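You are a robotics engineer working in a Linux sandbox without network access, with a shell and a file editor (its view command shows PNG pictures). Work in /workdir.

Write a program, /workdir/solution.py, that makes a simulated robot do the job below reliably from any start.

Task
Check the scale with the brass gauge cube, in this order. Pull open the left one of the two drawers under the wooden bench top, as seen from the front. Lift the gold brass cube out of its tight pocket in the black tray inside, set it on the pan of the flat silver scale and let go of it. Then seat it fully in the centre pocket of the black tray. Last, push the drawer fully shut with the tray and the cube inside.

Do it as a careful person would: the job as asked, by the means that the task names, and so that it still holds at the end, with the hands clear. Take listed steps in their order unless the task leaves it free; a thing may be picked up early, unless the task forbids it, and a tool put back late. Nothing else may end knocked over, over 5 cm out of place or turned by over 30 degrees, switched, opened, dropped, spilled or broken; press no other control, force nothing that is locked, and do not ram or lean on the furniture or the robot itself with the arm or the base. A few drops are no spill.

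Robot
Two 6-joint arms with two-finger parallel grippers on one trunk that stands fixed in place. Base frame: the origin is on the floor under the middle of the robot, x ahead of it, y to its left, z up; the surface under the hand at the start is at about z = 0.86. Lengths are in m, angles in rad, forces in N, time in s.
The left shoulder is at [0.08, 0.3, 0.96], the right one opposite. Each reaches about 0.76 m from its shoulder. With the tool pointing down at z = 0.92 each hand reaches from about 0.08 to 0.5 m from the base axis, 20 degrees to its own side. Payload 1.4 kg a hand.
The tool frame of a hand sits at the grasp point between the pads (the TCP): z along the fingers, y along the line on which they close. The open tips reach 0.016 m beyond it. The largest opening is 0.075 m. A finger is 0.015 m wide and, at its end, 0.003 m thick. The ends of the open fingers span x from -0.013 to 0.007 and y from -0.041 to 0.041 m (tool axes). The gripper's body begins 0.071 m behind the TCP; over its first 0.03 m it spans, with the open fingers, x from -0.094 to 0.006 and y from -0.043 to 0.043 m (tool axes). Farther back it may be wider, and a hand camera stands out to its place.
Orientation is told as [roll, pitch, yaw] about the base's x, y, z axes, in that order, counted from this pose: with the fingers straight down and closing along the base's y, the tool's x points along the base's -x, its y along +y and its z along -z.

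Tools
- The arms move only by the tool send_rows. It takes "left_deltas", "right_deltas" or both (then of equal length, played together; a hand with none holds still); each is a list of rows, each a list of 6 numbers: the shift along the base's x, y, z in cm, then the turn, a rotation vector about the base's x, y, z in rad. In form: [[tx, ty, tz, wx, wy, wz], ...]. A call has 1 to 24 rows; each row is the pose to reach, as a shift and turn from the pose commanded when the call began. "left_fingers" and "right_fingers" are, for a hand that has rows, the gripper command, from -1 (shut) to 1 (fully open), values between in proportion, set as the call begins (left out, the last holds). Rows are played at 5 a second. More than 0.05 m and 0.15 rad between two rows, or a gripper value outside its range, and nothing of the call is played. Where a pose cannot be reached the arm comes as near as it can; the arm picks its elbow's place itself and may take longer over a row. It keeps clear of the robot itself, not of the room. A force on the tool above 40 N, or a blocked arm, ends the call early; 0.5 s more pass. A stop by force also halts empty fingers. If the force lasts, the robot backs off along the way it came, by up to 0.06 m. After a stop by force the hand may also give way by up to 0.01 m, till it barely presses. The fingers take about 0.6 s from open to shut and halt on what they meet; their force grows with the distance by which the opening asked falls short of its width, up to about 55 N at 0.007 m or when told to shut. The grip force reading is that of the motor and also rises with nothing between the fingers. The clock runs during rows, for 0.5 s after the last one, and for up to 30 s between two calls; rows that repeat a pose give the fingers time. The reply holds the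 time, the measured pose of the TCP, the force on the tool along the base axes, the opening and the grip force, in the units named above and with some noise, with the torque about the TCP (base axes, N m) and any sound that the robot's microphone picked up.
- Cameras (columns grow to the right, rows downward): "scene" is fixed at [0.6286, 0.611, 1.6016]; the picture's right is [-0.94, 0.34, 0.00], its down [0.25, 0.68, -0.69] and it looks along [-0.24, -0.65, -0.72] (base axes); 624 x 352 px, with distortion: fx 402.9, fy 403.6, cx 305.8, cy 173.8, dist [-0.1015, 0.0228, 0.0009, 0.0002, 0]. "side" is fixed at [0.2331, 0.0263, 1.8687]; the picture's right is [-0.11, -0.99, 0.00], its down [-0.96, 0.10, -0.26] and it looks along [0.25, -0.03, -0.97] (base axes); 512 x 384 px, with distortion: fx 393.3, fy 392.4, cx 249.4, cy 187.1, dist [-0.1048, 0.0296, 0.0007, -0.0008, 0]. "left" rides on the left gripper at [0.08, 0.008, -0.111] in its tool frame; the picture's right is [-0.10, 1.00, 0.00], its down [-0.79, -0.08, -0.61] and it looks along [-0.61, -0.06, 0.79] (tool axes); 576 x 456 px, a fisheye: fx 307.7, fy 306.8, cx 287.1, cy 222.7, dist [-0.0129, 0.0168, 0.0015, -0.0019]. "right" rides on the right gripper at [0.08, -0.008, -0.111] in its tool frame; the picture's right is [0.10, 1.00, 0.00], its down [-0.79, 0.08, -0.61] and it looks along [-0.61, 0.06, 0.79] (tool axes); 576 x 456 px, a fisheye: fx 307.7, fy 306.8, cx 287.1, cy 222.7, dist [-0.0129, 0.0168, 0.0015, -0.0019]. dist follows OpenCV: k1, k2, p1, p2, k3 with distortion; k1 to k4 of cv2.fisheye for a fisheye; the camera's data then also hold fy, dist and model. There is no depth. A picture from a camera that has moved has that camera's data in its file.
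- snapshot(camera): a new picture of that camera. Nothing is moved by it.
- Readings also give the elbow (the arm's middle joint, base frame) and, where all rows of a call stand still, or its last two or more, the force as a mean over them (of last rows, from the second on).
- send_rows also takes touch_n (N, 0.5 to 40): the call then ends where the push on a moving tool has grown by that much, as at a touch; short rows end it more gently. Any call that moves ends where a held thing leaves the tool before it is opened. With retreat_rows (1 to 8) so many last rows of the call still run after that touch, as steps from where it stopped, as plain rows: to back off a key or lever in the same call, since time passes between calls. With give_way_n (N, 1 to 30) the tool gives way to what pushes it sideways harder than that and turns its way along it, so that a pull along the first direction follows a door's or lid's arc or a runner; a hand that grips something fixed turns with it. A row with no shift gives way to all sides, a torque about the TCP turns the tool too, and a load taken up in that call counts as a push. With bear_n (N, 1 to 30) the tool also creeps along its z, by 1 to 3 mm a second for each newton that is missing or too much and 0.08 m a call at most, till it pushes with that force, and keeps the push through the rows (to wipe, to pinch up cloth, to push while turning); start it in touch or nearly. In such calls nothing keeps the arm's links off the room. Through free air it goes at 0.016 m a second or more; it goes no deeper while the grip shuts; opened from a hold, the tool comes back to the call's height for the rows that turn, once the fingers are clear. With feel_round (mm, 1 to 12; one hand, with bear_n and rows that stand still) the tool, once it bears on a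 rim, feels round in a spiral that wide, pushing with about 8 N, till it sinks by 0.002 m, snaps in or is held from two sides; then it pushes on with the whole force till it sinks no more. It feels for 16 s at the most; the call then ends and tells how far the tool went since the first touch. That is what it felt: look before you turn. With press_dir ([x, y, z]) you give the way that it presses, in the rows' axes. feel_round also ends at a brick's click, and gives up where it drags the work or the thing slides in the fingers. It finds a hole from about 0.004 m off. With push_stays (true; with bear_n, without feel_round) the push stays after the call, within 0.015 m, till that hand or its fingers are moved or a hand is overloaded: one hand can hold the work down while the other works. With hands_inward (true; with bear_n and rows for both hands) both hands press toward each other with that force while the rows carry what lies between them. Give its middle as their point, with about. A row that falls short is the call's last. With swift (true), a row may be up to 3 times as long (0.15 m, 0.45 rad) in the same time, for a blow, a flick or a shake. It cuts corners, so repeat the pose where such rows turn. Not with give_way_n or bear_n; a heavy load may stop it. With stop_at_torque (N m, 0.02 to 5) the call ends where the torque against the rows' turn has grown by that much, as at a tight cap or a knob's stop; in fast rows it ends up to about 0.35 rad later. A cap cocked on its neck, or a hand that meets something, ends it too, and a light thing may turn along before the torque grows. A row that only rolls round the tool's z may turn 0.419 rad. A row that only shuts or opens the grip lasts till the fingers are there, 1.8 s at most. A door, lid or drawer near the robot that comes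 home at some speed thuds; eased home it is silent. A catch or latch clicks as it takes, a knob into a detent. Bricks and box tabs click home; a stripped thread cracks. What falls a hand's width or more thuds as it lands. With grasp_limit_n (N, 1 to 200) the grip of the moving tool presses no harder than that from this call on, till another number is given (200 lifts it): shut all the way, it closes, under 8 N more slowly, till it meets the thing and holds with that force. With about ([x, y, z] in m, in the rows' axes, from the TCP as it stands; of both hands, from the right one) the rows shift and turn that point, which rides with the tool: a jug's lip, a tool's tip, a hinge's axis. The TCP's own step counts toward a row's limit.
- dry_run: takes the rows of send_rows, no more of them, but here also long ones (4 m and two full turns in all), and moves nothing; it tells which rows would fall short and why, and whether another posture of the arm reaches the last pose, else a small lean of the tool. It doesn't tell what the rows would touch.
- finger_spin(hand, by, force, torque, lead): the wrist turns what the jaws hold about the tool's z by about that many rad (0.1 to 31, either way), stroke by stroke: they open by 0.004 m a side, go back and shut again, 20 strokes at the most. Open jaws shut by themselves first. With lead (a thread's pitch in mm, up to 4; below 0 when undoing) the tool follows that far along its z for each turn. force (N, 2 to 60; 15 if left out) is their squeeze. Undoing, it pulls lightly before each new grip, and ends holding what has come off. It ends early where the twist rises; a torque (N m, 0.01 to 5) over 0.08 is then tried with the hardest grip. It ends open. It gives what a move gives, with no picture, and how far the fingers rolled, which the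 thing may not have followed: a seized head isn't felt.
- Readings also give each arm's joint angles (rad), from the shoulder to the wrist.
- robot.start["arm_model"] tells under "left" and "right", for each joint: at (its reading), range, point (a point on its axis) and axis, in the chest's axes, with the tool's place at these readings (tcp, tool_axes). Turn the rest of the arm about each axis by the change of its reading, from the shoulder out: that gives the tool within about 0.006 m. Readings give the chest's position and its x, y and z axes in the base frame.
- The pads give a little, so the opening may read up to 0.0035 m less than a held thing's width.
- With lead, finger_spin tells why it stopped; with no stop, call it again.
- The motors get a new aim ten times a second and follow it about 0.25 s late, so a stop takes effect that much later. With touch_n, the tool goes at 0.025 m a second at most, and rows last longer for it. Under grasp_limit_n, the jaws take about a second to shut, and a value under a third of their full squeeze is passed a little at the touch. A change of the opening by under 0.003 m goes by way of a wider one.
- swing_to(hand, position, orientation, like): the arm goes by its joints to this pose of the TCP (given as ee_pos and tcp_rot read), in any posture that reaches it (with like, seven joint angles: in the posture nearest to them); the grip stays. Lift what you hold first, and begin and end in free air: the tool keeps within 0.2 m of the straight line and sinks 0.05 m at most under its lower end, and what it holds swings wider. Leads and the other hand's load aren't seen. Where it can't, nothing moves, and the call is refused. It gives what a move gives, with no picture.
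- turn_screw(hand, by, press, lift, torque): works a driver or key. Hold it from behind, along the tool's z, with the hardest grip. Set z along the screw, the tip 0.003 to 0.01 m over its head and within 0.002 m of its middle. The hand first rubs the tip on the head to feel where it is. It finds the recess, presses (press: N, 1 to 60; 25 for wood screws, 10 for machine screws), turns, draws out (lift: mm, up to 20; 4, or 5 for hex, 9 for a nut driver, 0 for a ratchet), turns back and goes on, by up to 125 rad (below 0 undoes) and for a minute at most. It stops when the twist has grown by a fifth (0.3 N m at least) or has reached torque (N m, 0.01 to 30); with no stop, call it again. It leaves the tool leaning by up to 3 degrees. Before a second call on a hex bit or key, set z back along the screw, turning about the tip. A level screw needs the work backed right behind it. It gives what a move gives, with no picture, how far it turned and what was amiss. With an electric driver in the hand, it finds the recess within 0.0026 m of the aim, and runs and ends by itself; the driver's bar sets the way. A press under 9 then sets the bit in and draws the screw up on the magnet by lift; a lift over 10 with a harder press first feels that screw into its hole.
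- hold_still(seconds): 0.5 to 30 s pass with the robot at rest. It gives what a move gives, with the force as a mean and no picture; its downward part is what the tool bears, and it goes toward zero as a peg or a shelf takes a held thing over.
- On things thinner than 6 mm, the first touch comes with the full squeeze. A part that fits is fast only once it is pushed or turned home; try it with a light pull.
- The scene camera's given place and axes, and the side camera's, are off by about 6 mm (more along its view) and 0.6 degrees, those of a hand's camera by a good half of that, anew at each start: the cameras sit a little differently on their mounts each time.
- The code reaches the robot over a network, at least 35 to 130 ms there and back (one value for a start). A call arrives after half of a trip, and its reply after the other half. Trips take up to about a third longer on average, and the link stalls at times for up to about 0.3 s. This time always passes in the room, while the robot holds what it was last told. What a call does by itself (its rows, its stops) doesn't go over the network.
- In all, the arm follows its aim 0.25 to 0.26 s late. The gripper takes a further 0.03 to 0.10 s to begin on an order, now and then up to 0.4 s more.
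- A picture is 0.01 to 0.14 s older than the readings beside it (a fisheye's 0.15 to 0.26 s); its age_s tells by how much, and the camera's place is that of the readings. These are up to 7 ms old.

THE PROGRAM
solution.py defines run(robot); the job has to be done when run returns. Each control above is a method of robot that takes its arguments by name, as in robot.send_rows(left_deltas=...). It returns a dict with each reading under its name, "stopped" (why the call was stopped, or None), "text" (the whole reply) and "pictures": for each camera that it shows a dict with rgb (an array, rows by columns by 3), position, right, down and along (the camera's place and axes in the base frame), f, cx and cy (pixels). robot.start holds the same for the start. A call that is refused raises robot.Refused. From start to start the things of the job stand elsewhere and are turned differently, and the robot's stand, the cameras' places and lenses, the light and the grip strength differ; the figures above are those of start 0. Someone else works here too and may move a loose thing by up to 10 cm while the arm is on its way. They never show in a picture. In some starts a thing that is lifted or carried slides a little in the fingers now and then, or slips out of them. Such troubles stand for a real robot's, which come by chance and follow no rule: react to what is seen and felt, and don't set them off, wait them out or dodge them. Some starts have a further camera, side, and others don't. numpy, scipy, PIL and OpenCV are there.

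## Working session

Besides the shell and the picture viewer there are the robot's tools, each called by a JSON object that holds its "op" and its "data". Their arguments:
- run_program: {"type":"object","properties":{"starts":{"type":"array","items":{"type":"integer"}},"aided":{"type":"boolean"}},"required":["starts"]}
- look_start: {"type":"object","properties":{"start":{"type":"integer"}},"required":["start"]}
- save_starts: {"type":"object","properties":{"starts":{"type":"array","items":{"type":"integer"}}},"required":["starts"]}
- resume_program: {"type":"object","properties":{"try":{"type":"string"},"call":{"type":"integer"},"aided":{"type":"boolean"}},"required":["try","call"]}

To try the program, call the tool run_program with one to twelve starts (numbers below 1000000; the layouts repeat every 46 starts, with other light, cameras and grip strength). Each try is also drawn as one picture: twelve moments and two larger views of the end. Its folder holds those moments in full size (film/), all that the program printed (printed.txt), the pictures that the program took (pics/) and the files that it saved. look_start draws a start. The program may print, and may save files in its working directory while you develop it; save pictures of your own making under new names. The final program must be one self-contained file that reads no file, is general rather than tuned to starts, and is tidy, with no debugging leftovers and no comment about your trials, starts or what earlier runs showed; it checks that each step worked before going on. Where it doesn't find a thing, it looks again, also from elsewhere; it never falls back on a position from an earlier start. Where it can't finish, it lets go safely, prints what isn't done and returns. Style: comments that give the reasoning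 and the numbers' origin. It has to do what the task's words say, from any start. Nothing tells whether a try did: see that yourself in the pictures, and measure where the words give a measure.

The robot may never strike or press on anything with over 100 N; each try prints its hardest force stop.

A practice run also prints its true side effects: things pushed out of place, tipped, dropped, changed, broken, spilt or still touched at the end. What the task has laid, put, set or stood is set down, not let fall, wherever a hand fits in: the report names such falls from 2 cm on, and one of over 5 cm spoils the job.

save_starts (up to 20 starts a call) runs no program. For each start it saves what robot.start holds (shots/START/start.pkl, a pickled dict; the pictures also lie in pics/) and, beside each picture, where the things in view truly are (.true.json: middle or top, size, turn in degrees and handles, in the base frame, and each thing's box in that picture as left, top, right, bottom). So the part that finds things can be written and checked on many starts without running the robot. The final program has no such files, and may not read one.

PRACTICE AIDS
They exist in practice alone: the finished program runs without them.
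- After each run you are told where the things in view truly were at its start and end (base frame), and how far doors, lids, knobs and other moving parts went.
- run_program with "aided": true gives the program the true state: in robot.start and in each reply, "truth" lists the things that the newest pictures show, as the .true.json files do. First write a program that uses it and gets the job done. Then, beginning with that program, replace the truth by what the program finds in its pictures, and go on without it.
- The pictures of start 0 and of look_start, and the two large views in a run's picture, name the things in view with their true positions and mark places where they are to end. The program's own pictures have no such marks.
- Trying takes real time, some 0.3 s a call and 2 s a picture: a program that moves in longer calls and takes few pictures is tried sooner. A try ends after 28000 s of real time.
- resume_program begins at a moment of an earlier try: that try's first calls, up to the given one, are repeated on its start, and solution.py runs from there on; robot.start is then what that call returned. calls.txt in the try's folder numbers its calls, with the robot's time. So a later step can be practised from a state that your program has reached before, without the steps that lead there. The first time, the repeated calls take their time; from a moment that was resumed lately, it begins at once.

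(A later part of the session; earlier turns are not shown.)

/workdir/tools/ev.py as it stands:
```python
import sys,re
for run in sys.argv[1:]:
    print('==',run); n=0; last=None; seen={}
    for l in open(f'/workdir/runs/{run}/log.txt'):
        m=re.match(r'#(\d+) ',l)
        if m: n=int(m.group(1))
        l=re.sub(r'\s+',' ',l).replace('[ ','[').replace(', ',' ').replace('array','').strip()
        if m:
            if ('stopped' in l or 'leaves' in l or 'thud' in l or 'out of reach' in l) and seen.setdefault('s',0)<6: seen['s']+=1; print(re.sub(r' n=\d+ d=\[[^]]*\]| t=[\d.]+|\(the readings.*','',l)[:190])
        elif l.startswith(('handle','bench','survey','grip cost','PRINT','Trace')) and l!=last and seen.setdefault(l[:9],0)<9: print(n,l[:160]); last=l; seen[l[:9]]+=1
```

View /tmp/ov.png

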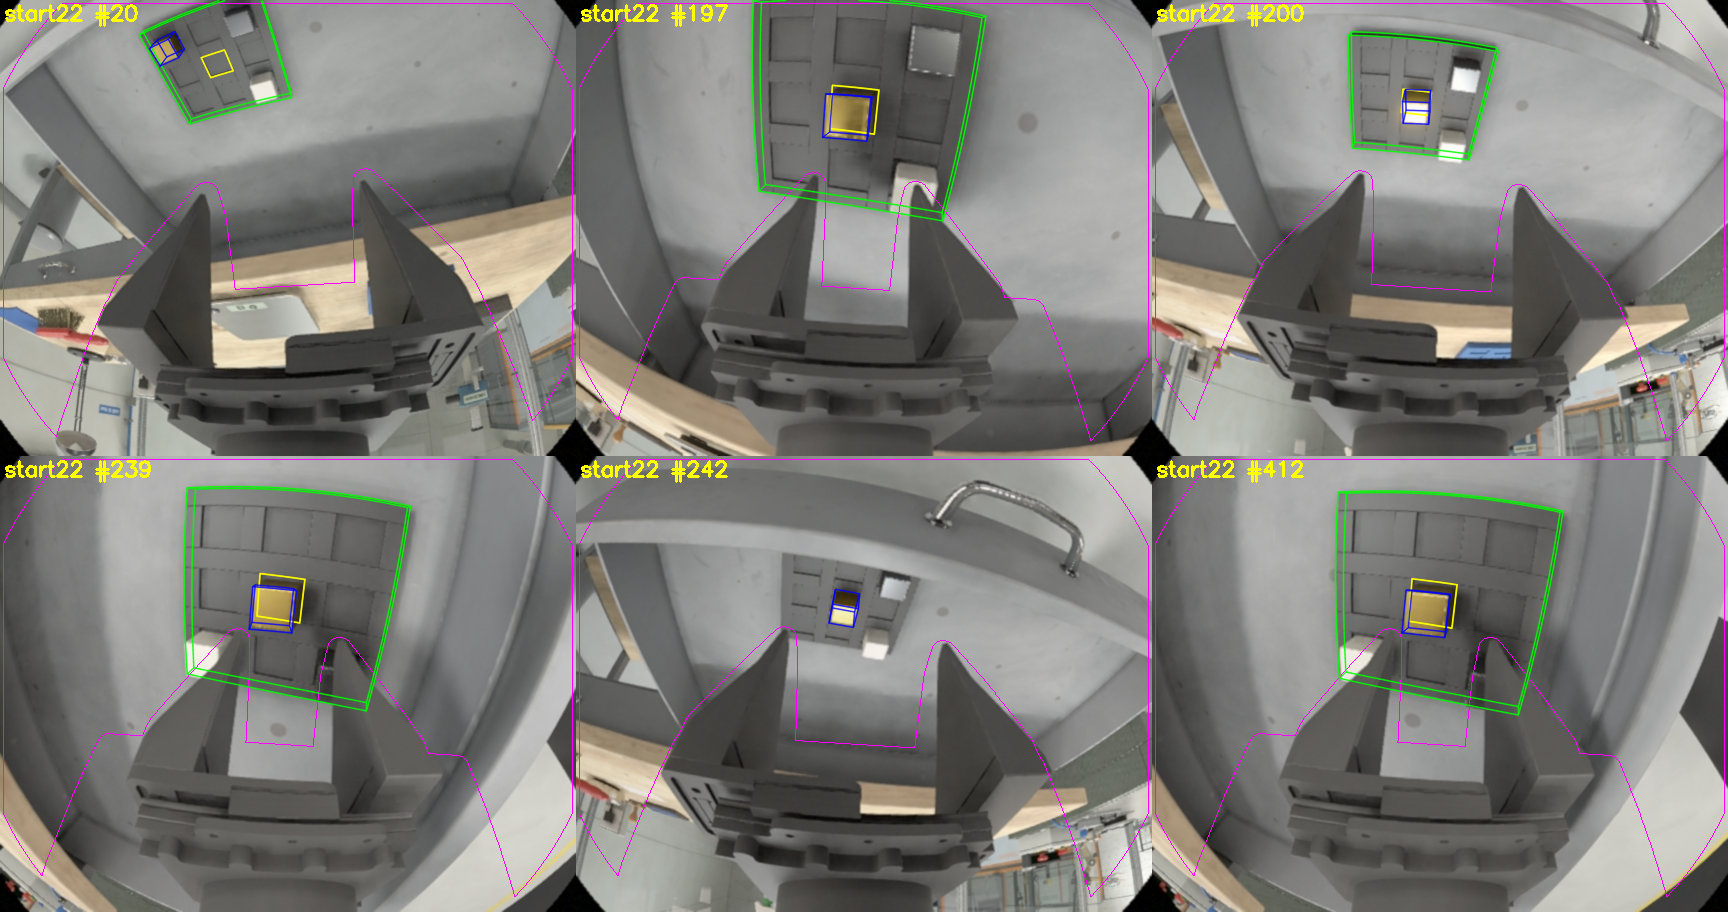

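```bash
cd /workdir; python tools/ev.py 028_start17 028_start13 028_start8; for s in 17 13 8 21 24 12; do echo $s; grep "snap.*release" runs/028_start$s/log.txt | cut -c1-110; done
```

```text
== 028_start17
3 bench err [5. -14. 0.] yaw -0.5 lean [0. 0. 0.]
6 handle err [-2. -7. -5.] yaw -0.5 lean [-1.2 -1.4 1.2]
9 handle err [-2. -13. -7.] yaw -0.5 lean [-0.6 -0.3 0.5]
17 PRINT Done: open the left drawer.
19 survey opening 0.409 true 0.4083 tray (([-273.4 -146.8]) -2) scale None ['err [-6. 7. 0.] yaw -0.5 lean [-0.5 1.4 1.5]']
21 survey opening 0.409 true 0.4083 tray (([-273.4 -146.8]) -2) scale [132. -182.7] ['err [-1. 8. -3.] yaw -0.5 lean [-0.4 0.3 1. ]']
21 grip cost 25.1 right heading -1 tilt -8 opening 0.409
21 grip cost 24.6 right heading -1 tilt -8 opening 0.443
21 grip cost 31.9 right heading -1 tilt -8 opening 0.359
21 grip cost 37.6 right heading -1 tilt -4 opening 0.309
21 grip cost 25.1 right heading -1 tilt -8 opening 0.409
24 PRINT Setback: the tray has been moved.
26 survey opening 0.409 true 0.4083 tray (([-285.5 -164.6]) -2) scale [132. -182.7] ['err [-26. -6. 5.] yaw -0.5 lean [2.9 3.5 1.4]']
26 grip cost 3178.8 right heading -4 tilt -8 opening 0.409
26 grip cost 3178.7 right heading -4 tilt -8 opening 0.443
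26 grip cost 3190.7 right heading -4 tilt -8 opening 0.359
26 grip cost 3202.9 right heading -4 tilt 0 opening 0.309
26 PRINT Setback: no grip on the cube is within reach.
28 survey opening 0.409 true 0.4083 tray (([-261.4 -143.4]) 0) scale [132. -182.7] ['err [15. 10. -10.] yaw -0.5 lean [-0.4 1.7 -1.1]']
48 PRINT Setback: the fingers did not close squarely on the cube.
52 survey opening 0.409 true 0.4146 tray (([-261.4 -143.4]) 0) scale [132. -182.7] ['err [16. 8. 2.] yaw -0.5 lean [1. 2.1 -0.7]']
54 survey opening 0.409 true 0.4146 tray (([-261.4 -143.4]) 0) scale [132. -182.7] ['err [18. 8. 2.] yaw -0.5 lean [1. 2.1 -0.7]']
123 PRINT Done: set the cube on the scale.
146 PRINT Setback: the tray has been moved.
210 survey opening 0.409 true 0.4192 tray (([-249.2 -154.5]) 3) scale [132. -182.7] ['err [41. -7. 3.] yaw -0.5 lean [0.5 1.5 -4.3]']
248 survey opening 0.409 true 0.4192 tray (([-249.2 -154.5]) 3) scale [132. -182.7] ['err [37. -9. -5.] yaw -0.5 lean [1.8 2.3 -4.1]']
289 survey opening 0.409 true 0.4209 tray (([-249.2 -154.5]) 3) scale [132. -182.7] ['err [38. -9. 1.] yaw -0.5 lean [0.6 2. -3.6]']
365 PRINT Done: seat the cube in the centre pocket.
375 PRINT Done: shut the drawer.
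== 028_start13
3 bench err [-9. -19. 0.] yaw 0.5 lean [0. 0. 0.]
6 handle err [8. -5. -9.] yaw 0.5 lean [-2.3 -1. 1.4]
9 handle err [7. -2. -10.] yaw 0.5 lean [-2.5 -0.8 1.1]
17 PRINT Done: open the left drawer.
19 survey opening 0.417 true 0.4241 tray (([-197.2 -147.8]) 0) scale None ['err [-1. 13. -1.] yaw 0.5 lean [-1.4 -1.8 -0.9]']
21 survey opening 0.417 true 0.4241 tray (([-197.2 -147.8]) 0) scale [132.4 -190.4] ['err [-9. 11. 1.] yaw 0.5 lean [-1.5 -2.8 -0.4]']
21 grip cost 54.0 left heading -90 tilt 36 opening 0.417
21 grip cost 52.8 left heading -90 tilt 32 opening 0.443
21 grip cost 54.9 left heading -90 tilt 48 opening 0.367
21 grip cost 60.9 right heading -90 tilt -8 opening 0.317
21 grip cost 54.0 left heading -90 tilt 36 opening 0.417
56 grip cost 50.6 right heading 0 tilt 48 opening 0.417
56 grip cost 49.6 right heading 0 tilt 48 opening 0.443
56 grip cost 51.9 right heading 0 tilt 52 opening 0.367
56 grip cost 1208.4 right heading 8 tilt 60 opening 0.317
94 PRINT Done: set the cube on the scale.
167 PRINT Setback: the tray has been moved.
169 survey opening 0.417 true 0.4241 tray (([-174.6 -157. ]) 6) scale [132.4 -190.4] ['err [42. -8. -28.] yaw 0.5 lean [-5.9 3.6 -4.4]']
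207 PRINT Setback: the cube is not where it was.
209 survey opening 0.417 true 0.4241 tray (([-174.6 -157. ]) 6) scale [132.4 -190.4] ['err [42. -8. -28.] yaw 0.5 lean [-5.9 3.6 -4.4]']
251 PRINT Done: seat the cube in the centre pocket.
260 PRINT Done: shut the drawer.
== 028_start8
3 bench err [2. -4. 0.] yaw 0.0 lean [0. 0. 0.]
6 handle err [3. -11. -5.] yaw 0.0 lean [-1.2 0.5 -0.5]
8 handle err [2. -14. -4.] yaw 0.0 lean [-0.8 0.7 -0.7]
16 PRINT Done: open the left drawer.
18 survey opening 0.418 true 0.4226 tray (([-256.1 -85.6]) -2) scale None ['err [-0. 9. -7.] yaw 0.0 lean [0.4 1.6 1.8]']
20 survey opening 0.418 true 0.4226 tray (([-256.1 -85.6]) -2) scale [125.5 -177.1] ['err [-0. 9. 2.] yaw 0.0 lean [-0.8 -0.1 0.3]']
20 grip cost 21.6 right heading 91 tilt 48 opening 0.418
20 grip cost 20.5 right heading 91 tilt 48 opening 0.443
20 grip cost 23.8 right heading 91 tilt 48 opening 0.368
20 grip cost 26.1 right heading 91 tilt 48 opening 0.318
20 grip cost 21.6 right heading 91 tilt 48 opening 0.418
55 PRINT Done: set the cube on the scale.
55 grip cost 16.5 right heading 1 tilt 68 opening 0.418
55 grip cost 15.5 right heading 1 tilt 68 opening 0.443
55 grip cost 18.8 right heading 1 tilt 68 opening 0.368
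55 grip cost 21.0 right heading 1 tilt 68 opening 0.318
101 PRINT Setback: the cube is not where it was.
103 survey opening 0.418 true 0.4226 tray (([-256.1 -85.6]) -2) scale [125.5 -177.1] ['err [-0. 9. 2.] yaw 0.0 lean [-0.8 -0.1 0.3]']
143 PRINT Done: seat the cube in the centre pocket.
152 PRINT Done: shut the drawer.
17
#90 snap right take_bearings<release<set_down TRUE cube rel [135. -80.   4.] yaw 25.0 tilt 0
#123 snap right take_bearings<release<set_down TRUE cube rel [-46. -40.  12.] yaw -2.0 tilt 0
#166 snap right take_bearings<release<set_down TRUE cube rel [143. 119.   4.] yaw -24.0 tilt 0
#207 snap right take_bearings<release<seat TRUE cube rel [ 1. -1. 12.] yaw -3.0 tilt 0
#245 snap right take_bearings<release<seat TRUE cube rel [ 1.  1. 12.] yaw 0.0 tilt 0
#286 snap right take_bearings<release<seat TRUE cube rel [-1.  1. 12.] yaw -1.0 tilt 0
#325 snap right take_bearings<release<seat TRUE cube rel [-0. -1. 12.] yaw -1.0 tilt 0
#364 snap right take_bearings<release<seat TRUE cube rel [ 1. -0. 12.] yaw 0.0 tilt 0
13
#56 snap left take_bearings<release<set_down TRUE cube rel [100. 133.   4.] yaw 0.0 tilt 0
#94 snap right take_bearings<release<set_down TRUE cube rel [-45. -36.  12.] yaw 1.0 tilt 0
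#130 snap right take_bearings<release<set_down TRUE cube rel [-74. 291.   4.] yaw 1.0 tilt 0
#164 snap left take_bearings<release<set_down TRUE cube rel [  2. 152.   4.] yaw -37.0 tilt 0
#204 snap left take_bearings<release<set_down TRUE cube rel [-90. 122.   4.] yaw 34.0 tilt 0
#250 snap right take_bearings<release<seat TRUE cube rel [-1.  0. 12.] yaw 0.0 tilt 0
8
#55 snap right take_bearings<release<set_down TRUE cube rel [-45. -37.  12.] yaw 0.0 tilt 0
#96 snap right take_bearings<release<set_down TRUE cube rel [120.6 203.9   4. ] yaw 31.0 tilt 0
#142 snap left take_bearings<release<seat TRUE cube rel [-1. -1. 12.] yaw -1.0 tilt 0
21
#61 snap right take_bearings<release<set_down TRUE cube rel [-64. -23.  12.] yaw 15.0 tilt 0
#103 snap right take_bearings<release<set_down TRUE cube rel [-39.   1.  12.] yaw 15.0 tilt 0
#142 snap right take_bearings<release<set_down TRUE cube rel [  54. -129.    4.] yaw -35.0 tilt 0
#182 snap right take_bearings<release<seat TRUE cube rel [-1.  0. 12.] yaw 0.0 tilt 0
24
#53 snap right take_bearings<release<set_down TRUE cube rel [-34.6 -19.1  12. ] yaw 44.0 tilt 0
#99 snap right take_bearings<release<seat TRUE cube rel [ 0.7  0.7 14. ] yaw 0.0 tilt 7
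#142 snap right take_bearings<release<seat TRUE cube rel [-1.4 -1.4 12. ] yaw 1.0 tilt 0
12
#67 snap right take_bearings<release<set_down TRUE cube rel [-15.6 -31.1  12. ] yaw 44.0 tilt 0
#114 snap right take_bearings<release<seat TRUE cube rel [-1.3 -1.5 12. ] yaw 1.0 tilt 0
```

```bash
cd /workdir && cat build.sh && wc -l src/*.py && cat src/80_job.py src/90_run.py
```

```text
cd /workdir; cat src/[0-9][0-9]_*.py > final.py; if [ "$1" = final ]; then cp final.py solution.py; else cat final.py tools/devlog.py > solution.py; fi; python3 -c "import solution"; python3 -m pyflakes final.py 2>/dev/null
   92 src/10_geometry.py
   28 src/20_world.py
  271 src/30_vision.py
  111 src/35_finding.py
   96 src/36_bench.py
   82 src/40_arm.py
  137 src/50_room.py
  243 src/60_motion.py
  110 src/70_plan.py
  104 src/72_transfer.py
  456 src/80_job.py
   18 src/90_run.py
 1748 total


# ---------------------------------------------------------------------------
# The job
# ---------------------------------------------------------------------------

LEAST_HELD_GAP = 0.018   # the pads give 0.0035 m; under this the cube is not between them
LEAST_EYE_HEIGHT = 0.03  # over a surface; from lower down it is seen too flat to measure on


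class Job:
    def __init__(self, robot):
        self.robot, self.room = robot, Room()
        self.arms = [Arm(robot, side, self.room) for side in SIGN]
        self.holder = None  # the arm that holds the cube
        self.held = None    # and the cube's pose in that tool's frame
        self.last_site = TRAY_TOP * UP  # where the cube was last seen or handled
        self.missed = []    # arm and heading of the grips that have failed in a row

    def persist(self, step, tries):
        """Run a step until it reports success, getting clear after each setback."""
        last = "it was not confirmed"
        for _ in range(tries):
            try:
                if step():
                    return
            except Trouble as trouble:
                last = trouble
                print(f"Setback: {trouble}.")
                self.get_clear()
        raise Trouble(last)

    def get_clear(self):
        if self.holder is not None and self.holder.gap < LEAST_HELD_GAP:
            self.last_site, self.holder = self.holder.tool.p, None
        self.room.cube = None
        for arm in self.arms:
            if not arm.parked and self.room.clearance(arm, arm.joints, arm.gap) < 0.03:
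                if arm is not self.holder:
                    arm.grip(WORK_GAP)
                arm.withdraw(0.05)

    def let_go(self):
        """Put down what is held, right where it is, and fold the arms away."""
        arm = self.holder
        if arm is not None:
            arm.press(-UP, 3, 0.3)
            arm.grip(WORK_GAP, 6)
            self.holder = None
            arm.withdraw(0.08)
        for arm in self.arms:
            arm.park()

    # ----- Looking -----

    def look(self, arm):
        view = arm.look()
        if arm is self.holder:
            self.check_hold()
            self.follow_slip(view)
            view.hide((view.tool @ self.held).place(corners([-CUBE / 2] * 3, [CUBE / 2] * 3)), 4)
        return view

    def follow_slip(self, view):
        """Note where the cube now sits in the fingers.  Between the pads it can only pivot."""
        cube = find_cube(view, view.tool @ self.held, 0.035, (DEG, 5 * DEG, DEG))
        if cube is not None:
            self.note_hold(view.tool, cube)

    def note_hold(self, tool, cube):
        held = tool.inverse() @ cube
        self.held = Pose(held.p, pointing(0, grip_tilt(held)).T)

    def check_hold(self):
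        if self.holder.gap < LEAST_HELD_GAP:
            raise Trouble("the cube has slipped out of the fingers")

    def spot_cube(self, view, guess, span, lean, doubt, yaws=(0,)):
        """The pose of the standing cube, if it shows within span of guess.
        doubt is how well the view's height is known."""
        cube = find_cube(view, guess, span, lean, yaws)
        if cube is None:
            return None
        # Its range follows from its size and from the height it stands at: weigh the two.
        sight, error = unit(cube.p - view.eye), 0.02 * np.linalg.norm(cube.p - view.eye)
        above = cube.p[2] - CUBE / 2 - self.room.stand_near(guess.p).footing(cube.p)
        self.last_site = cube.p
        return cube.shifted(-sight * above * sight[2] / (sight[2] ** 2 + (doubt / error) ** 2))

    def locate(self, arm, view, stand, seen):
        """Note where the tray or the scale was seen, measured from the bench's own edges."""
        from_tool = view.tool.inverse() @ seen
        register_level(view, seen, stand.top)
        register_top(view)
        if stand is self.room.tray:
            register_walls(view, self.room.opening)
        stand.put(view.tool @ from_tool)
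        arm.adopt(view.tool)
        apart = arm.bench.p - arm.other.bench.p  # up to 0.012 m of it may be that arm's own error
        arm.other.bench = arm.other.bench.shifted(apart - np.clip(apart, -0.012, 0.012))

    def survey(self, target, range_, tilt):
        """Look at target from some way off, with the better placed arm, for the tray or the
        scale and for the cube.  Gives the view."""
        room, stand = self.room, self.room.stand_near(target)
        (_, pose), arm = min(((vantage(arm, target, range_, tilt * DEG), arm)
                              for arm in ([self.holder] if self.holder else self.arms)),
                             key=lambda offer: offer[0][0] + 0.3 * offer[1].parked)
        arm.other.park()
        arm.travel(arm.reading(pose), None if self.holder else FULL_GAP, self.holder is not None)
        view = self.look(arm)
        guess, seen = upright([*target[:2], stand.top]) if stand.lost else stand.pose, None
        if np.linalg.norm(guess.p - target) < 0.13:  # at the picture's rim it is a poor reference
            seen = stand.find(view, guess, 0.22)
        if seen is not None:
            self.locate(arm, view, stand, seen)
        if self.holder is None and room.cube is None:
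            room.cube = self.spot_cube(view, upright([*target[:2], stand.foot + CUBE / 2]), 0.45,
                                       (DEG, DEG, 15 * DEG), 0.02 if seen is None else 0.002,
                                       (0, 30, 60))
        return view

    def find_missing(self):
        """Look from one place after another until the tray, the scale and the cube are known."""
        room = self.room
        middle = (PANEL_BACK - room.opening) / 2 + 0.02
        lookouts = {  # x and y of the target, range, tilt
            room.tray: [(middle, -0.08, 0.38, 10), (middle, 0.15, 0.38, 25), (middle, -0.2, 0.3, 0),
                        (0.02, -0.1, 0.35, 45), (0.02, 0.15, 0.35, 45)],
            room.scale: [(0.13, -0.1, 0.33, 35), (0.13, 0.2, 0.42, 40), (0.13, -0.4, 0.42, 40)]}
        for stand, places in lookouts.items():
            for x, y, range_, tilt in places:
                if stand.lost:
                    self.survey(np.array([x, y, stand.top]), range_, tilt)
            if stand.lost:
                raise Trouble(f"the {stand.name} does not show")
        # A lost cube is looked for ever further from where it was last, at spots not yet seen.
        spots = room.open_spots()
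        for _ in range(10):
            if room.cube or self.holder or not len(spots):
                break
            target = spots[np.argmin(np.linalg.norm((spots - self.last_site) * [1, 1, 0.2], axis=1))]
            view = self.survey(target, 0.33, 15 if target[2] < SLAB_BOTTOM else 35)
            seen = (room.in_sight(view.eye, spots) & (sample(view.free, view.project(spots)) > 0)
                    & (np.linalg.norm(spots - view.eye, axis=1) < 0.5) & (spots[:, 2] == target[2]))
            spots = spots[~seen & (np.linalg.norm(spots - target, axis=1) > 0.06)]
        if not (room.cube or self.holder):
            raise Trouble("the cube does not show")

    def take_bearings(self, arm, near, arrived=False):
        """Look, at work near this place, and set the arm's reckoning right by the tray or the
        scale.  Gives the view, and how well its height is known."""
        view, stand = self.look(arm), self.room.stand_near(near)
        away = np.linalg.norm(near - stand.pose.p)
        # Once the hand is low beside it, the tray is seen too flat and small to improve on that.
        if (view.eye[2] - stand.top < LEAST_EYE_HEIGHT or (away > 0.1 and not arrived)
                or not self.room.in_sight(view.eye, stand.pose.p)):
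            return view, 0.005
        seen = stand.find(view, stand.pose, 0.14 if arrived else 0)
        if seen is None:
            if arrived and away < 0.1:
                stand.lost = True
                raise Trouble(f"the {stand.name} is not where it was")
            return view, 0.01
        bench = squared(seen, stand.pose) @ stand.pose.inverse()
        drift = bench.local(view.tool.p) - view.tool.p
        if np.linalg.norm(drift[:2]) > 0.025 or abs(bench.yaw) > 8 * DEG:  # too much for the readings
            self.locate(arm, view, stand, seen)
            raise Trouble(f"the {stand.name} has been moved")
        view.refer_to(bench)
        arm.adopt(view.tool)
        return view, 0.001 + 0.03 * away  # 2 degrees of lean

    # ----- The drawer -----

    def survey_bench(self):
        """Find the bench's front and, along it, the drawer next to its left end."""
        left = self.arms[0]
        bench = register_roughly(View(self.robot.snapshot(camera="scene")["pictures"]["scene"]))
        for arm in self.arms:
            if arm.pose.p[2] < 1:
                arm.line(arm.aim.shifted(0.12 * UP), step=0.04)
        for swivel in np.array([0, 25, -25, -50]) * DEG:
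            heading = swivel + (bench.yaw if bench else 0)
            left.travel(left.within_reach(Pose(np.array([0.3, 0.3, 1.08]), pointing(heading, 45 * DEG))))
            view = left.look()
            view.refer_to(view.tool @ left.pose.inverse() @ (bench or ORIGIN))
            # The fixed camera knows the front's line better than a hand's does.
            front = bench or register_roughly(view)
            if front and register_left_end(view) and register_handle(view, 0.12):
                # The handle lies where the line of sight to it meets the front.
                reckoned = front.inverse() @ left.pose @ view.tool.inverse()
                eye, handle = reckoned.place([view.eye, HANDLE_HEIGHT * UP])
                along = eye[1] + (handle[1] - eye[1]) * eye[0] / (eye[0] - handle[0])
                for arm in self.arms:
                    arm.bench = front @ upright(along * LEFTWARD)
                return
        raise Trouble("the bench's left drawer does not show")

    def sight_handle(self, arm, span):
        """Set the arm's reckoning right by the drawer's front; gives the shift along that."""
        view, was = arm.look(), arm.tool
        if not (register_front(view) and register_handle(view, span)):
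            raise Trouble("the handle does not show")
        arm.adopt(view.tool)
        return was.p[1] - view.tool.p[1]

    def face_handle(self):
        """Bring the better placed hand in front of the handle; gives it and its way out."""
        for _ in range(4):
            (_, way), arm = max(((plan_pull(arm), arm) for arm in self.arms), key=lambda x: x[0][0])
            if not way:
                break
            arm.other.park()
            arm.travel(arm.reading(way[0].shifted(-0.1 * way[0].R[:, 2])), HANDLE_GAP)
            aside = self.sight_handle(arm, 0.15)
            other = arm.other.bench  # that arm has errors of its own, but needs the handle's place
            arm.other.bench = other @ upright(other.local(arm.bench.p) * LEFTWARD)
            if abs(aside) < 0.03:
                return arm, way
        raise Trouble("the handle is out of reach")

    def open_drawer(self):
        room = self.room
        if room.opening > 0.02:  # left ajar by an earlier pull; the handle is found with it shut
            self.shut_drawer()
        self.survey_bench()
        arm, way = self.face_handle()
        inward, outward = way[0].R[:, 2], -arm.bench.R[:, 0]
        try:
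            arm.settle(arm.reading(way[0].shifted(-0.05 * inward)), 0.004)
            self.sight_handle(arm, 0.012)
            arm.settle(arm.reading(way[0].shifted(-0.03 * inward)), 0.004)
            arm.settle(arm.reading(way[0]), 0.004, step=0.005)
            arm.grip(0, 8, grasp_limit_n=20)
            if not 0.007 < arm.gap < 0.02:  # the bar is 0.012 m thick
                raise Trouble("the fingers missed the handle")
            start = arm.pose.p
            arm.adopt(Pose(way[0].p, arm.tool.R))
            if arm.follow([arm.reading(pose) for pose in way[:2] + way[2:-2:2] + way[-2:]]):
                arm.haul(arm.pose.p + outward * (arm.tool.p[0] - way[-1].p[0]))
            # The soft wrist stretches, so the drawer trails the reading by about a centimetre.
            room.slide_to(max((arm.pose.p - start) @ outward - 0.01, 0))
            if arm.gap < 0.007 or room.opening < 0.2:
                raise Trouble("the drawer did not come out with the hand")
        finally:
            arm.grip(0.035)
            arm.line(arm.aim.shifted(-0.05 * arm.aim.R[:, 2]))
        return True

    def slide_drawer(self, to):
        """Move the open drawer by its rim."""
        room = self.room
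        (cost, way), arm = min(((plan_slide(arm, to), arm) for arm in self.arms),
                               key=lambda x: x[0][0])
        if cost > OUT_OF_THE_QUESTION:
            raise Trouble("the drawer's rim is out of reach")
        arm.other.park()
        arm.travel(arm.reading(way[0]), FULL_GAP)
        try:
            arm.settle(arm.reading(way[1].shifted(-0.008 * UP)), 0.004)
            arm.grip(0, 8, grasp_limit_n=30)
            if not 0.002 < arm.gap < 0.025:  # the walls are 0.004 m thick, the panel 0.02 m
                raise Trouble("the fingers missed the drawer's rim")
            start, inward = arm.pose.p, arm.bench.R[:, 0]
            arm.haul(start + (room.opening - to) * inward)
            room.slide_to(room.opening + (start - arm.pose.p) @ inward)
        finally:
            arm.grip(FULL_GAP)
            arm.line(arm.aim.shifted(0.06 * UP))

    def shut_drawer(self):
        room = self.room
        for opening in room.opening * np.linspace(1, 0.5, 6):
            # Reckon with the drawer standing 0.015 m further out than is thought.
            (cost, way), arm = min(((plan_push(arm, opening + 0.015), arm) for arm in self.arms),
                                   key=lambda x: x[0][0] + 0.3 * x[1].parked)
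            if cost < 12:
                break
        else:
            raise Trouble("the drawer's front is out of reach")
        if opening < room.opening:
            self.slide_drawer(opening - 0.02)
        arm.other.park()
        inward = arm.bench.R[:, 0]
        arm.travel(arm.reading(way[0]), 0.0)
        if not arm.line(arm.reading(way[1]), step=0.01):
            room.slide_to(min(room.opening + 0.03, DRAWER_TRAVEL))
            raise Trouble("the hand was stopped as it came down in front of the drawer")
        arm.clicks = 0
        try:
            # The last 0.03 m go by force, so that the drawer comes home without being rammed.
            if arm.line(*map(arm.reading, way[2:-1] + [way[-1].shifted(-0.03 * FORWARD)]), step=0.008):
                for _ in range(3):
                    if not arm.clicks:
                        arm.press(inward, 8)
            if not arm.clicks:
                raise Trouble("the drawer's catch was not heard to take")
            arm.press(inward, 3)  # the catch takes a few millimetres before the end
        finally:
            room.slide_to(0.0 if arm.clicks else max(PANEL_FRONT - arm.tool.place(TIP)[0], 0))
            arm.line(arm.pose.shifted(-(0.1 if arm.clicks else 0.02) * inward))
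        return True

    # ----- The cube -----

    def best_grip(self, weighed):
        """(cost, arm, heading, tilt) of the grip that suits what is to follow."""
        room, cube = self.room, self.room.cube
        # Outside the tray the jaws may close somewhat askew: they square the cube up.
        in_tray = distance(room.tray.pose.local(cube.p), TRAY) < 0
        skews = np.zeros(1) if in_tray else np.arange(-24, 25, 8) * DEG
        here = Sites(room, [cube @ upright((0, 0, 0), skew) for skew in skews])
        costs = here.taking(destinations(room, weighed)) + (skews[:, None, None] / (5 * DEG)) ** 2
        costs += np.reshape([0.3 * arm.parked for arm in self.arms], (2, 1, 1, 1))
        for arm, heading in self.missed:
            costs[self.arms.index(arm), abs(wrapped(here.headings - heading)) < 30 * DEG] += 8
        index, skew, face, tilt = cheapest(costs)
        return costs.min(), self.arms[index], here.headings[skew, face], TILTS[tilt]

    def make_room(self, weighed):
        """Move the drawer if the work is much easier at another opening."""
        room = self.room
        now, costs = room.opening, {}
        # The arms disagree by a centimetre; the hopeful one at worst ends with a light touch.
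        widest = max(widest_opening(arm.bench) for arm in self.arms) + 0.008
        for opening in (now, widest, now - 0.05, now - 0.1):
            room.slide_to(opening)
            costs[opening] = self.best_grip(weighed)[0] + 5 * (opening != now)
        room.slide_to(now)
        best = min(costs, key=costs.get)
        if abs(best - now) > 0.012:
            self.slide_drawer(best)
            room.cube, room.tray.lost = None, True
            self.find_missing()

    def pick(self, weighed):
        room = self.room
        cost, arm, heading, tilt = self.best_grip(weighed)
        if cost > 12:
            self.make_room(weighed)
            cost, arm, heading, tilt = self.best_grip(weighed)
        if cost > OUT_OF_THE_QUESTION:
            raise Trouble("no grip on the cube is within reach")
        self.missed.append((arm, heading))
        cube, room.cube = squared(room.cube, upright((0, 0, 0), heading)), None
        goal = Pose(*gripping(cube.p, heading, tilt))
        skew, planned = wrapped(heading - cube.yaw), cube.yaw
        arm.other.park()
        arm.travel(arm.reading(goal.shifted(STAND_OFF * backing(goal.R))), WORK_GAP)
        for count, back in enumerate((0.06, 0.025, 0, 0, 0)):
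            view, doubt = self.take_bearings(arm, cube.p, count == 0)
            foot = cube.p - CUBE / 2 * UP
            if view.eye[2] > foot[2] + LEAST_EYE_HEIGHT and room.in_sight(view.eye, foot):
                # Flat views tell the cube's turn badly; only steeper ones may change the heading.
                steep = tilt < 38 * DEG
                seen = self.spot_cube(view, cube, 0.05, (DEG, DEG, (12 if steep else 4) * DEG), doubt)
                if seen is None:
                    raise Trouble("the cube is not where it was")
                cube = upright(seen.p, seen.yaw if steep else planned)
                if abs(wrapped(cube.yaw - planned)) > 20 * DEG:
                    raise Trouble("the cube has been turned")
            goal = Pose(*gripping(cube.p, cube.yaw + skew, tilt))
            goal = arm.reading(goal.shifted(back * backing(goal.R)))
            if not back and np.linalg.norm(goal.p - arm.pose.p) < 0.004:
                break
            if not arm.settle(goal, 0.003 + back / 10):
                raise Trouble("the hand was stopped on its way to the cube")
        arm.grip(0, 8, grasp_limit_n=40)
        if not LEAST_HELD_GAP < arm.gap < CUBE + 0.003:
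            raise Trouble("the fingers did not close squarely on the cube")
        self.holder, self.missed = arm, []
        self.note_hold(arm.tool, upright(cube.p, cube.yaw + skew))
        arm.lift(0.008)  # out of its pocket, if it is in one
        arm.nudge(arm.pose.shifted(0.02 * UP))
        self.check_hold()
        arm.withdraw(0.045)
        self.look(arm)

    def carrying(self, cube):
        """The holder's reading at which the held cube has this pose."""
        return self.holder.reading(cube @ self.held.inverse())

    def land(self, cube):
        """Bring the held cube to this pose by eye, looking from ever nearer, until it bears."""
        arm, back = self.holder, backing((cube @ self.held.inverse()).R)
        arm.travel(self.carrying(cube.shifted(STAND_OFF * back)), loaded=True)
        for count, offset in enumerate((0.05 * back, 0.025 * UP, 0.01 * UP)):
            self.take_bearings(arm, cube.p, count == 0)
            if not arm.settle(self.carrying(cube.shifted(offset)), 0.003 if count else 0.006):
                raise Trouble("the hand was stopped on its way with the cube")
        arm.press(-UP, 4)

    def release(self, back):
        """Let go, back off by so much, and look from there."""
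        self.check_hold()
        arm, self.holder = self.holder, None
        self.last_site = (arm.tool @ self.held).p
        arm.grip(WORK_GAP, 6)
        arm.lift(0.01)  # the fingertips may have sunk onto the surface, and must not drag it
        arm.withdraw(back)
        return self.take_bearings(arm, self.last_site)

    def seat(self, place, slant):
        """Put the held cube into the pocket; tells whether it is then seen to sit there.
        Its play, 0.0015 m, is less than the arm can be steered to.  So one corner of the cube
        goes in first, and slides into a corner of the pocket; let go there, it rocks flat."""
        arm = self.holder
        side = min((1, -1), key=lambda side: strain(
            arm, *(part[None] for part in tipped(place, slant, side) @ self.held.inverse()), WORK_GAP))
        home, signs = tipped(place, slant, side), np.array([-np.sign(slant), side, 0])
        self.land(home.shifted(-0.0065 * place.R @ signs))  # 0.008 m from either wall
        # The slide aims 0.005 m too far, for the errors of sight; the loose tray gives way.
        goal = self.carrying(home.shifted(0.005 * place.R @ signs)).p
        ways = arm.bench.R @ place.R * signs
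        for _ in range(6):
            missing = np.clip((goal - arm.pose.p) @ ways, 0, 0.008)
            if missing.max() < 0.001 or not arm.line(arm.aim.shifted(ways @ missing), step=0.003):
                break
        # A lean shows best from near by, but not from too low down.
        view, doubt = self.release(0.02 + 0.04 * abs(grip_tilt(self.held) + slant))
        self.room.cube = None
        seated = doubt < 0.005 and is_seated(view, place)
        arm.withdraw(0.06)
        return seated

    def on_pan(self):
        cube = self.room.scale.pose.local(self.room.cube.p)
        return np.all(abs(cube - PAN_MIDDLE)[:2] < PAN_SIZE / 2 - CUBE / 2) and cube[2] > 0

    def set_down(self, weighed):
        """Set the held cube down at the best next site; tells whether it is at its goal."""
        room, arm = self.room, self.holder
        onward = destinations(room, weighed)
        costs = [sites.setting(self.arms.index(arm), grip_tilt(self.held)) for sites in onward]
        choice = np.argmin([cost.min() for cost in costs])
        sites, (site, face, tilt) = onward[choice], cheapest(costs[choice])
        if costs[choice].min() > OUT_OF_THE_QUESTION:
            raise Trouble("no place to set the cube down is within reach")
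        place = upright(sites.cubes[site].p, sites.headings[site, face])
        slant = TILTS[tilt] - grip_tilt(self.held)
        if sites.exact:
            return self.seat(place, slant)
        self.land(tipped(place, slant))
        view, doubt = self.release(0.09)
        room.cube = self.spot_cube(view, place, 0.04, (DEG, DEG, 4 * DEG), doubt)
        self.find_missing()
        return not weighed and self.on_pan()

    def move_cube(self, weighed):
        """Take the cube one leg on, to the pan or, once it is weighed, to the centre pocket.
        Tells whether it is seen to stand there, with the hand clear."""
        self.find_missing()
        if self.holder is None:
            self.pick(weighed)
        return self.set_down(weighed)


def run(robot):
    job = Job(robot)
    steps = [("open the left drawer", job.open_drawer, 4),
             ("set the cube on the scale", lambda: job.move_cube(weighed=False), 12),
             ("seat the cube in the centre pocket", lambda: job.move_cube(weighed=True), 16),
             ("shut the drawer", job.shut_drawer, 3)]
    try:
        while steps:
            job.persist(*steps[0][1:])
            print(f"Done: {steps.pop(0)[0]}.")
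    except Trouble as trouble:
        print(f"Not done, since {trouble}: " + "; ".join(step[0] for step in steps) + ".")
    try:
        job.let_go()
    except Trouble as trouble:
        print(f"The arms are not folded away: {trouble}.")
```

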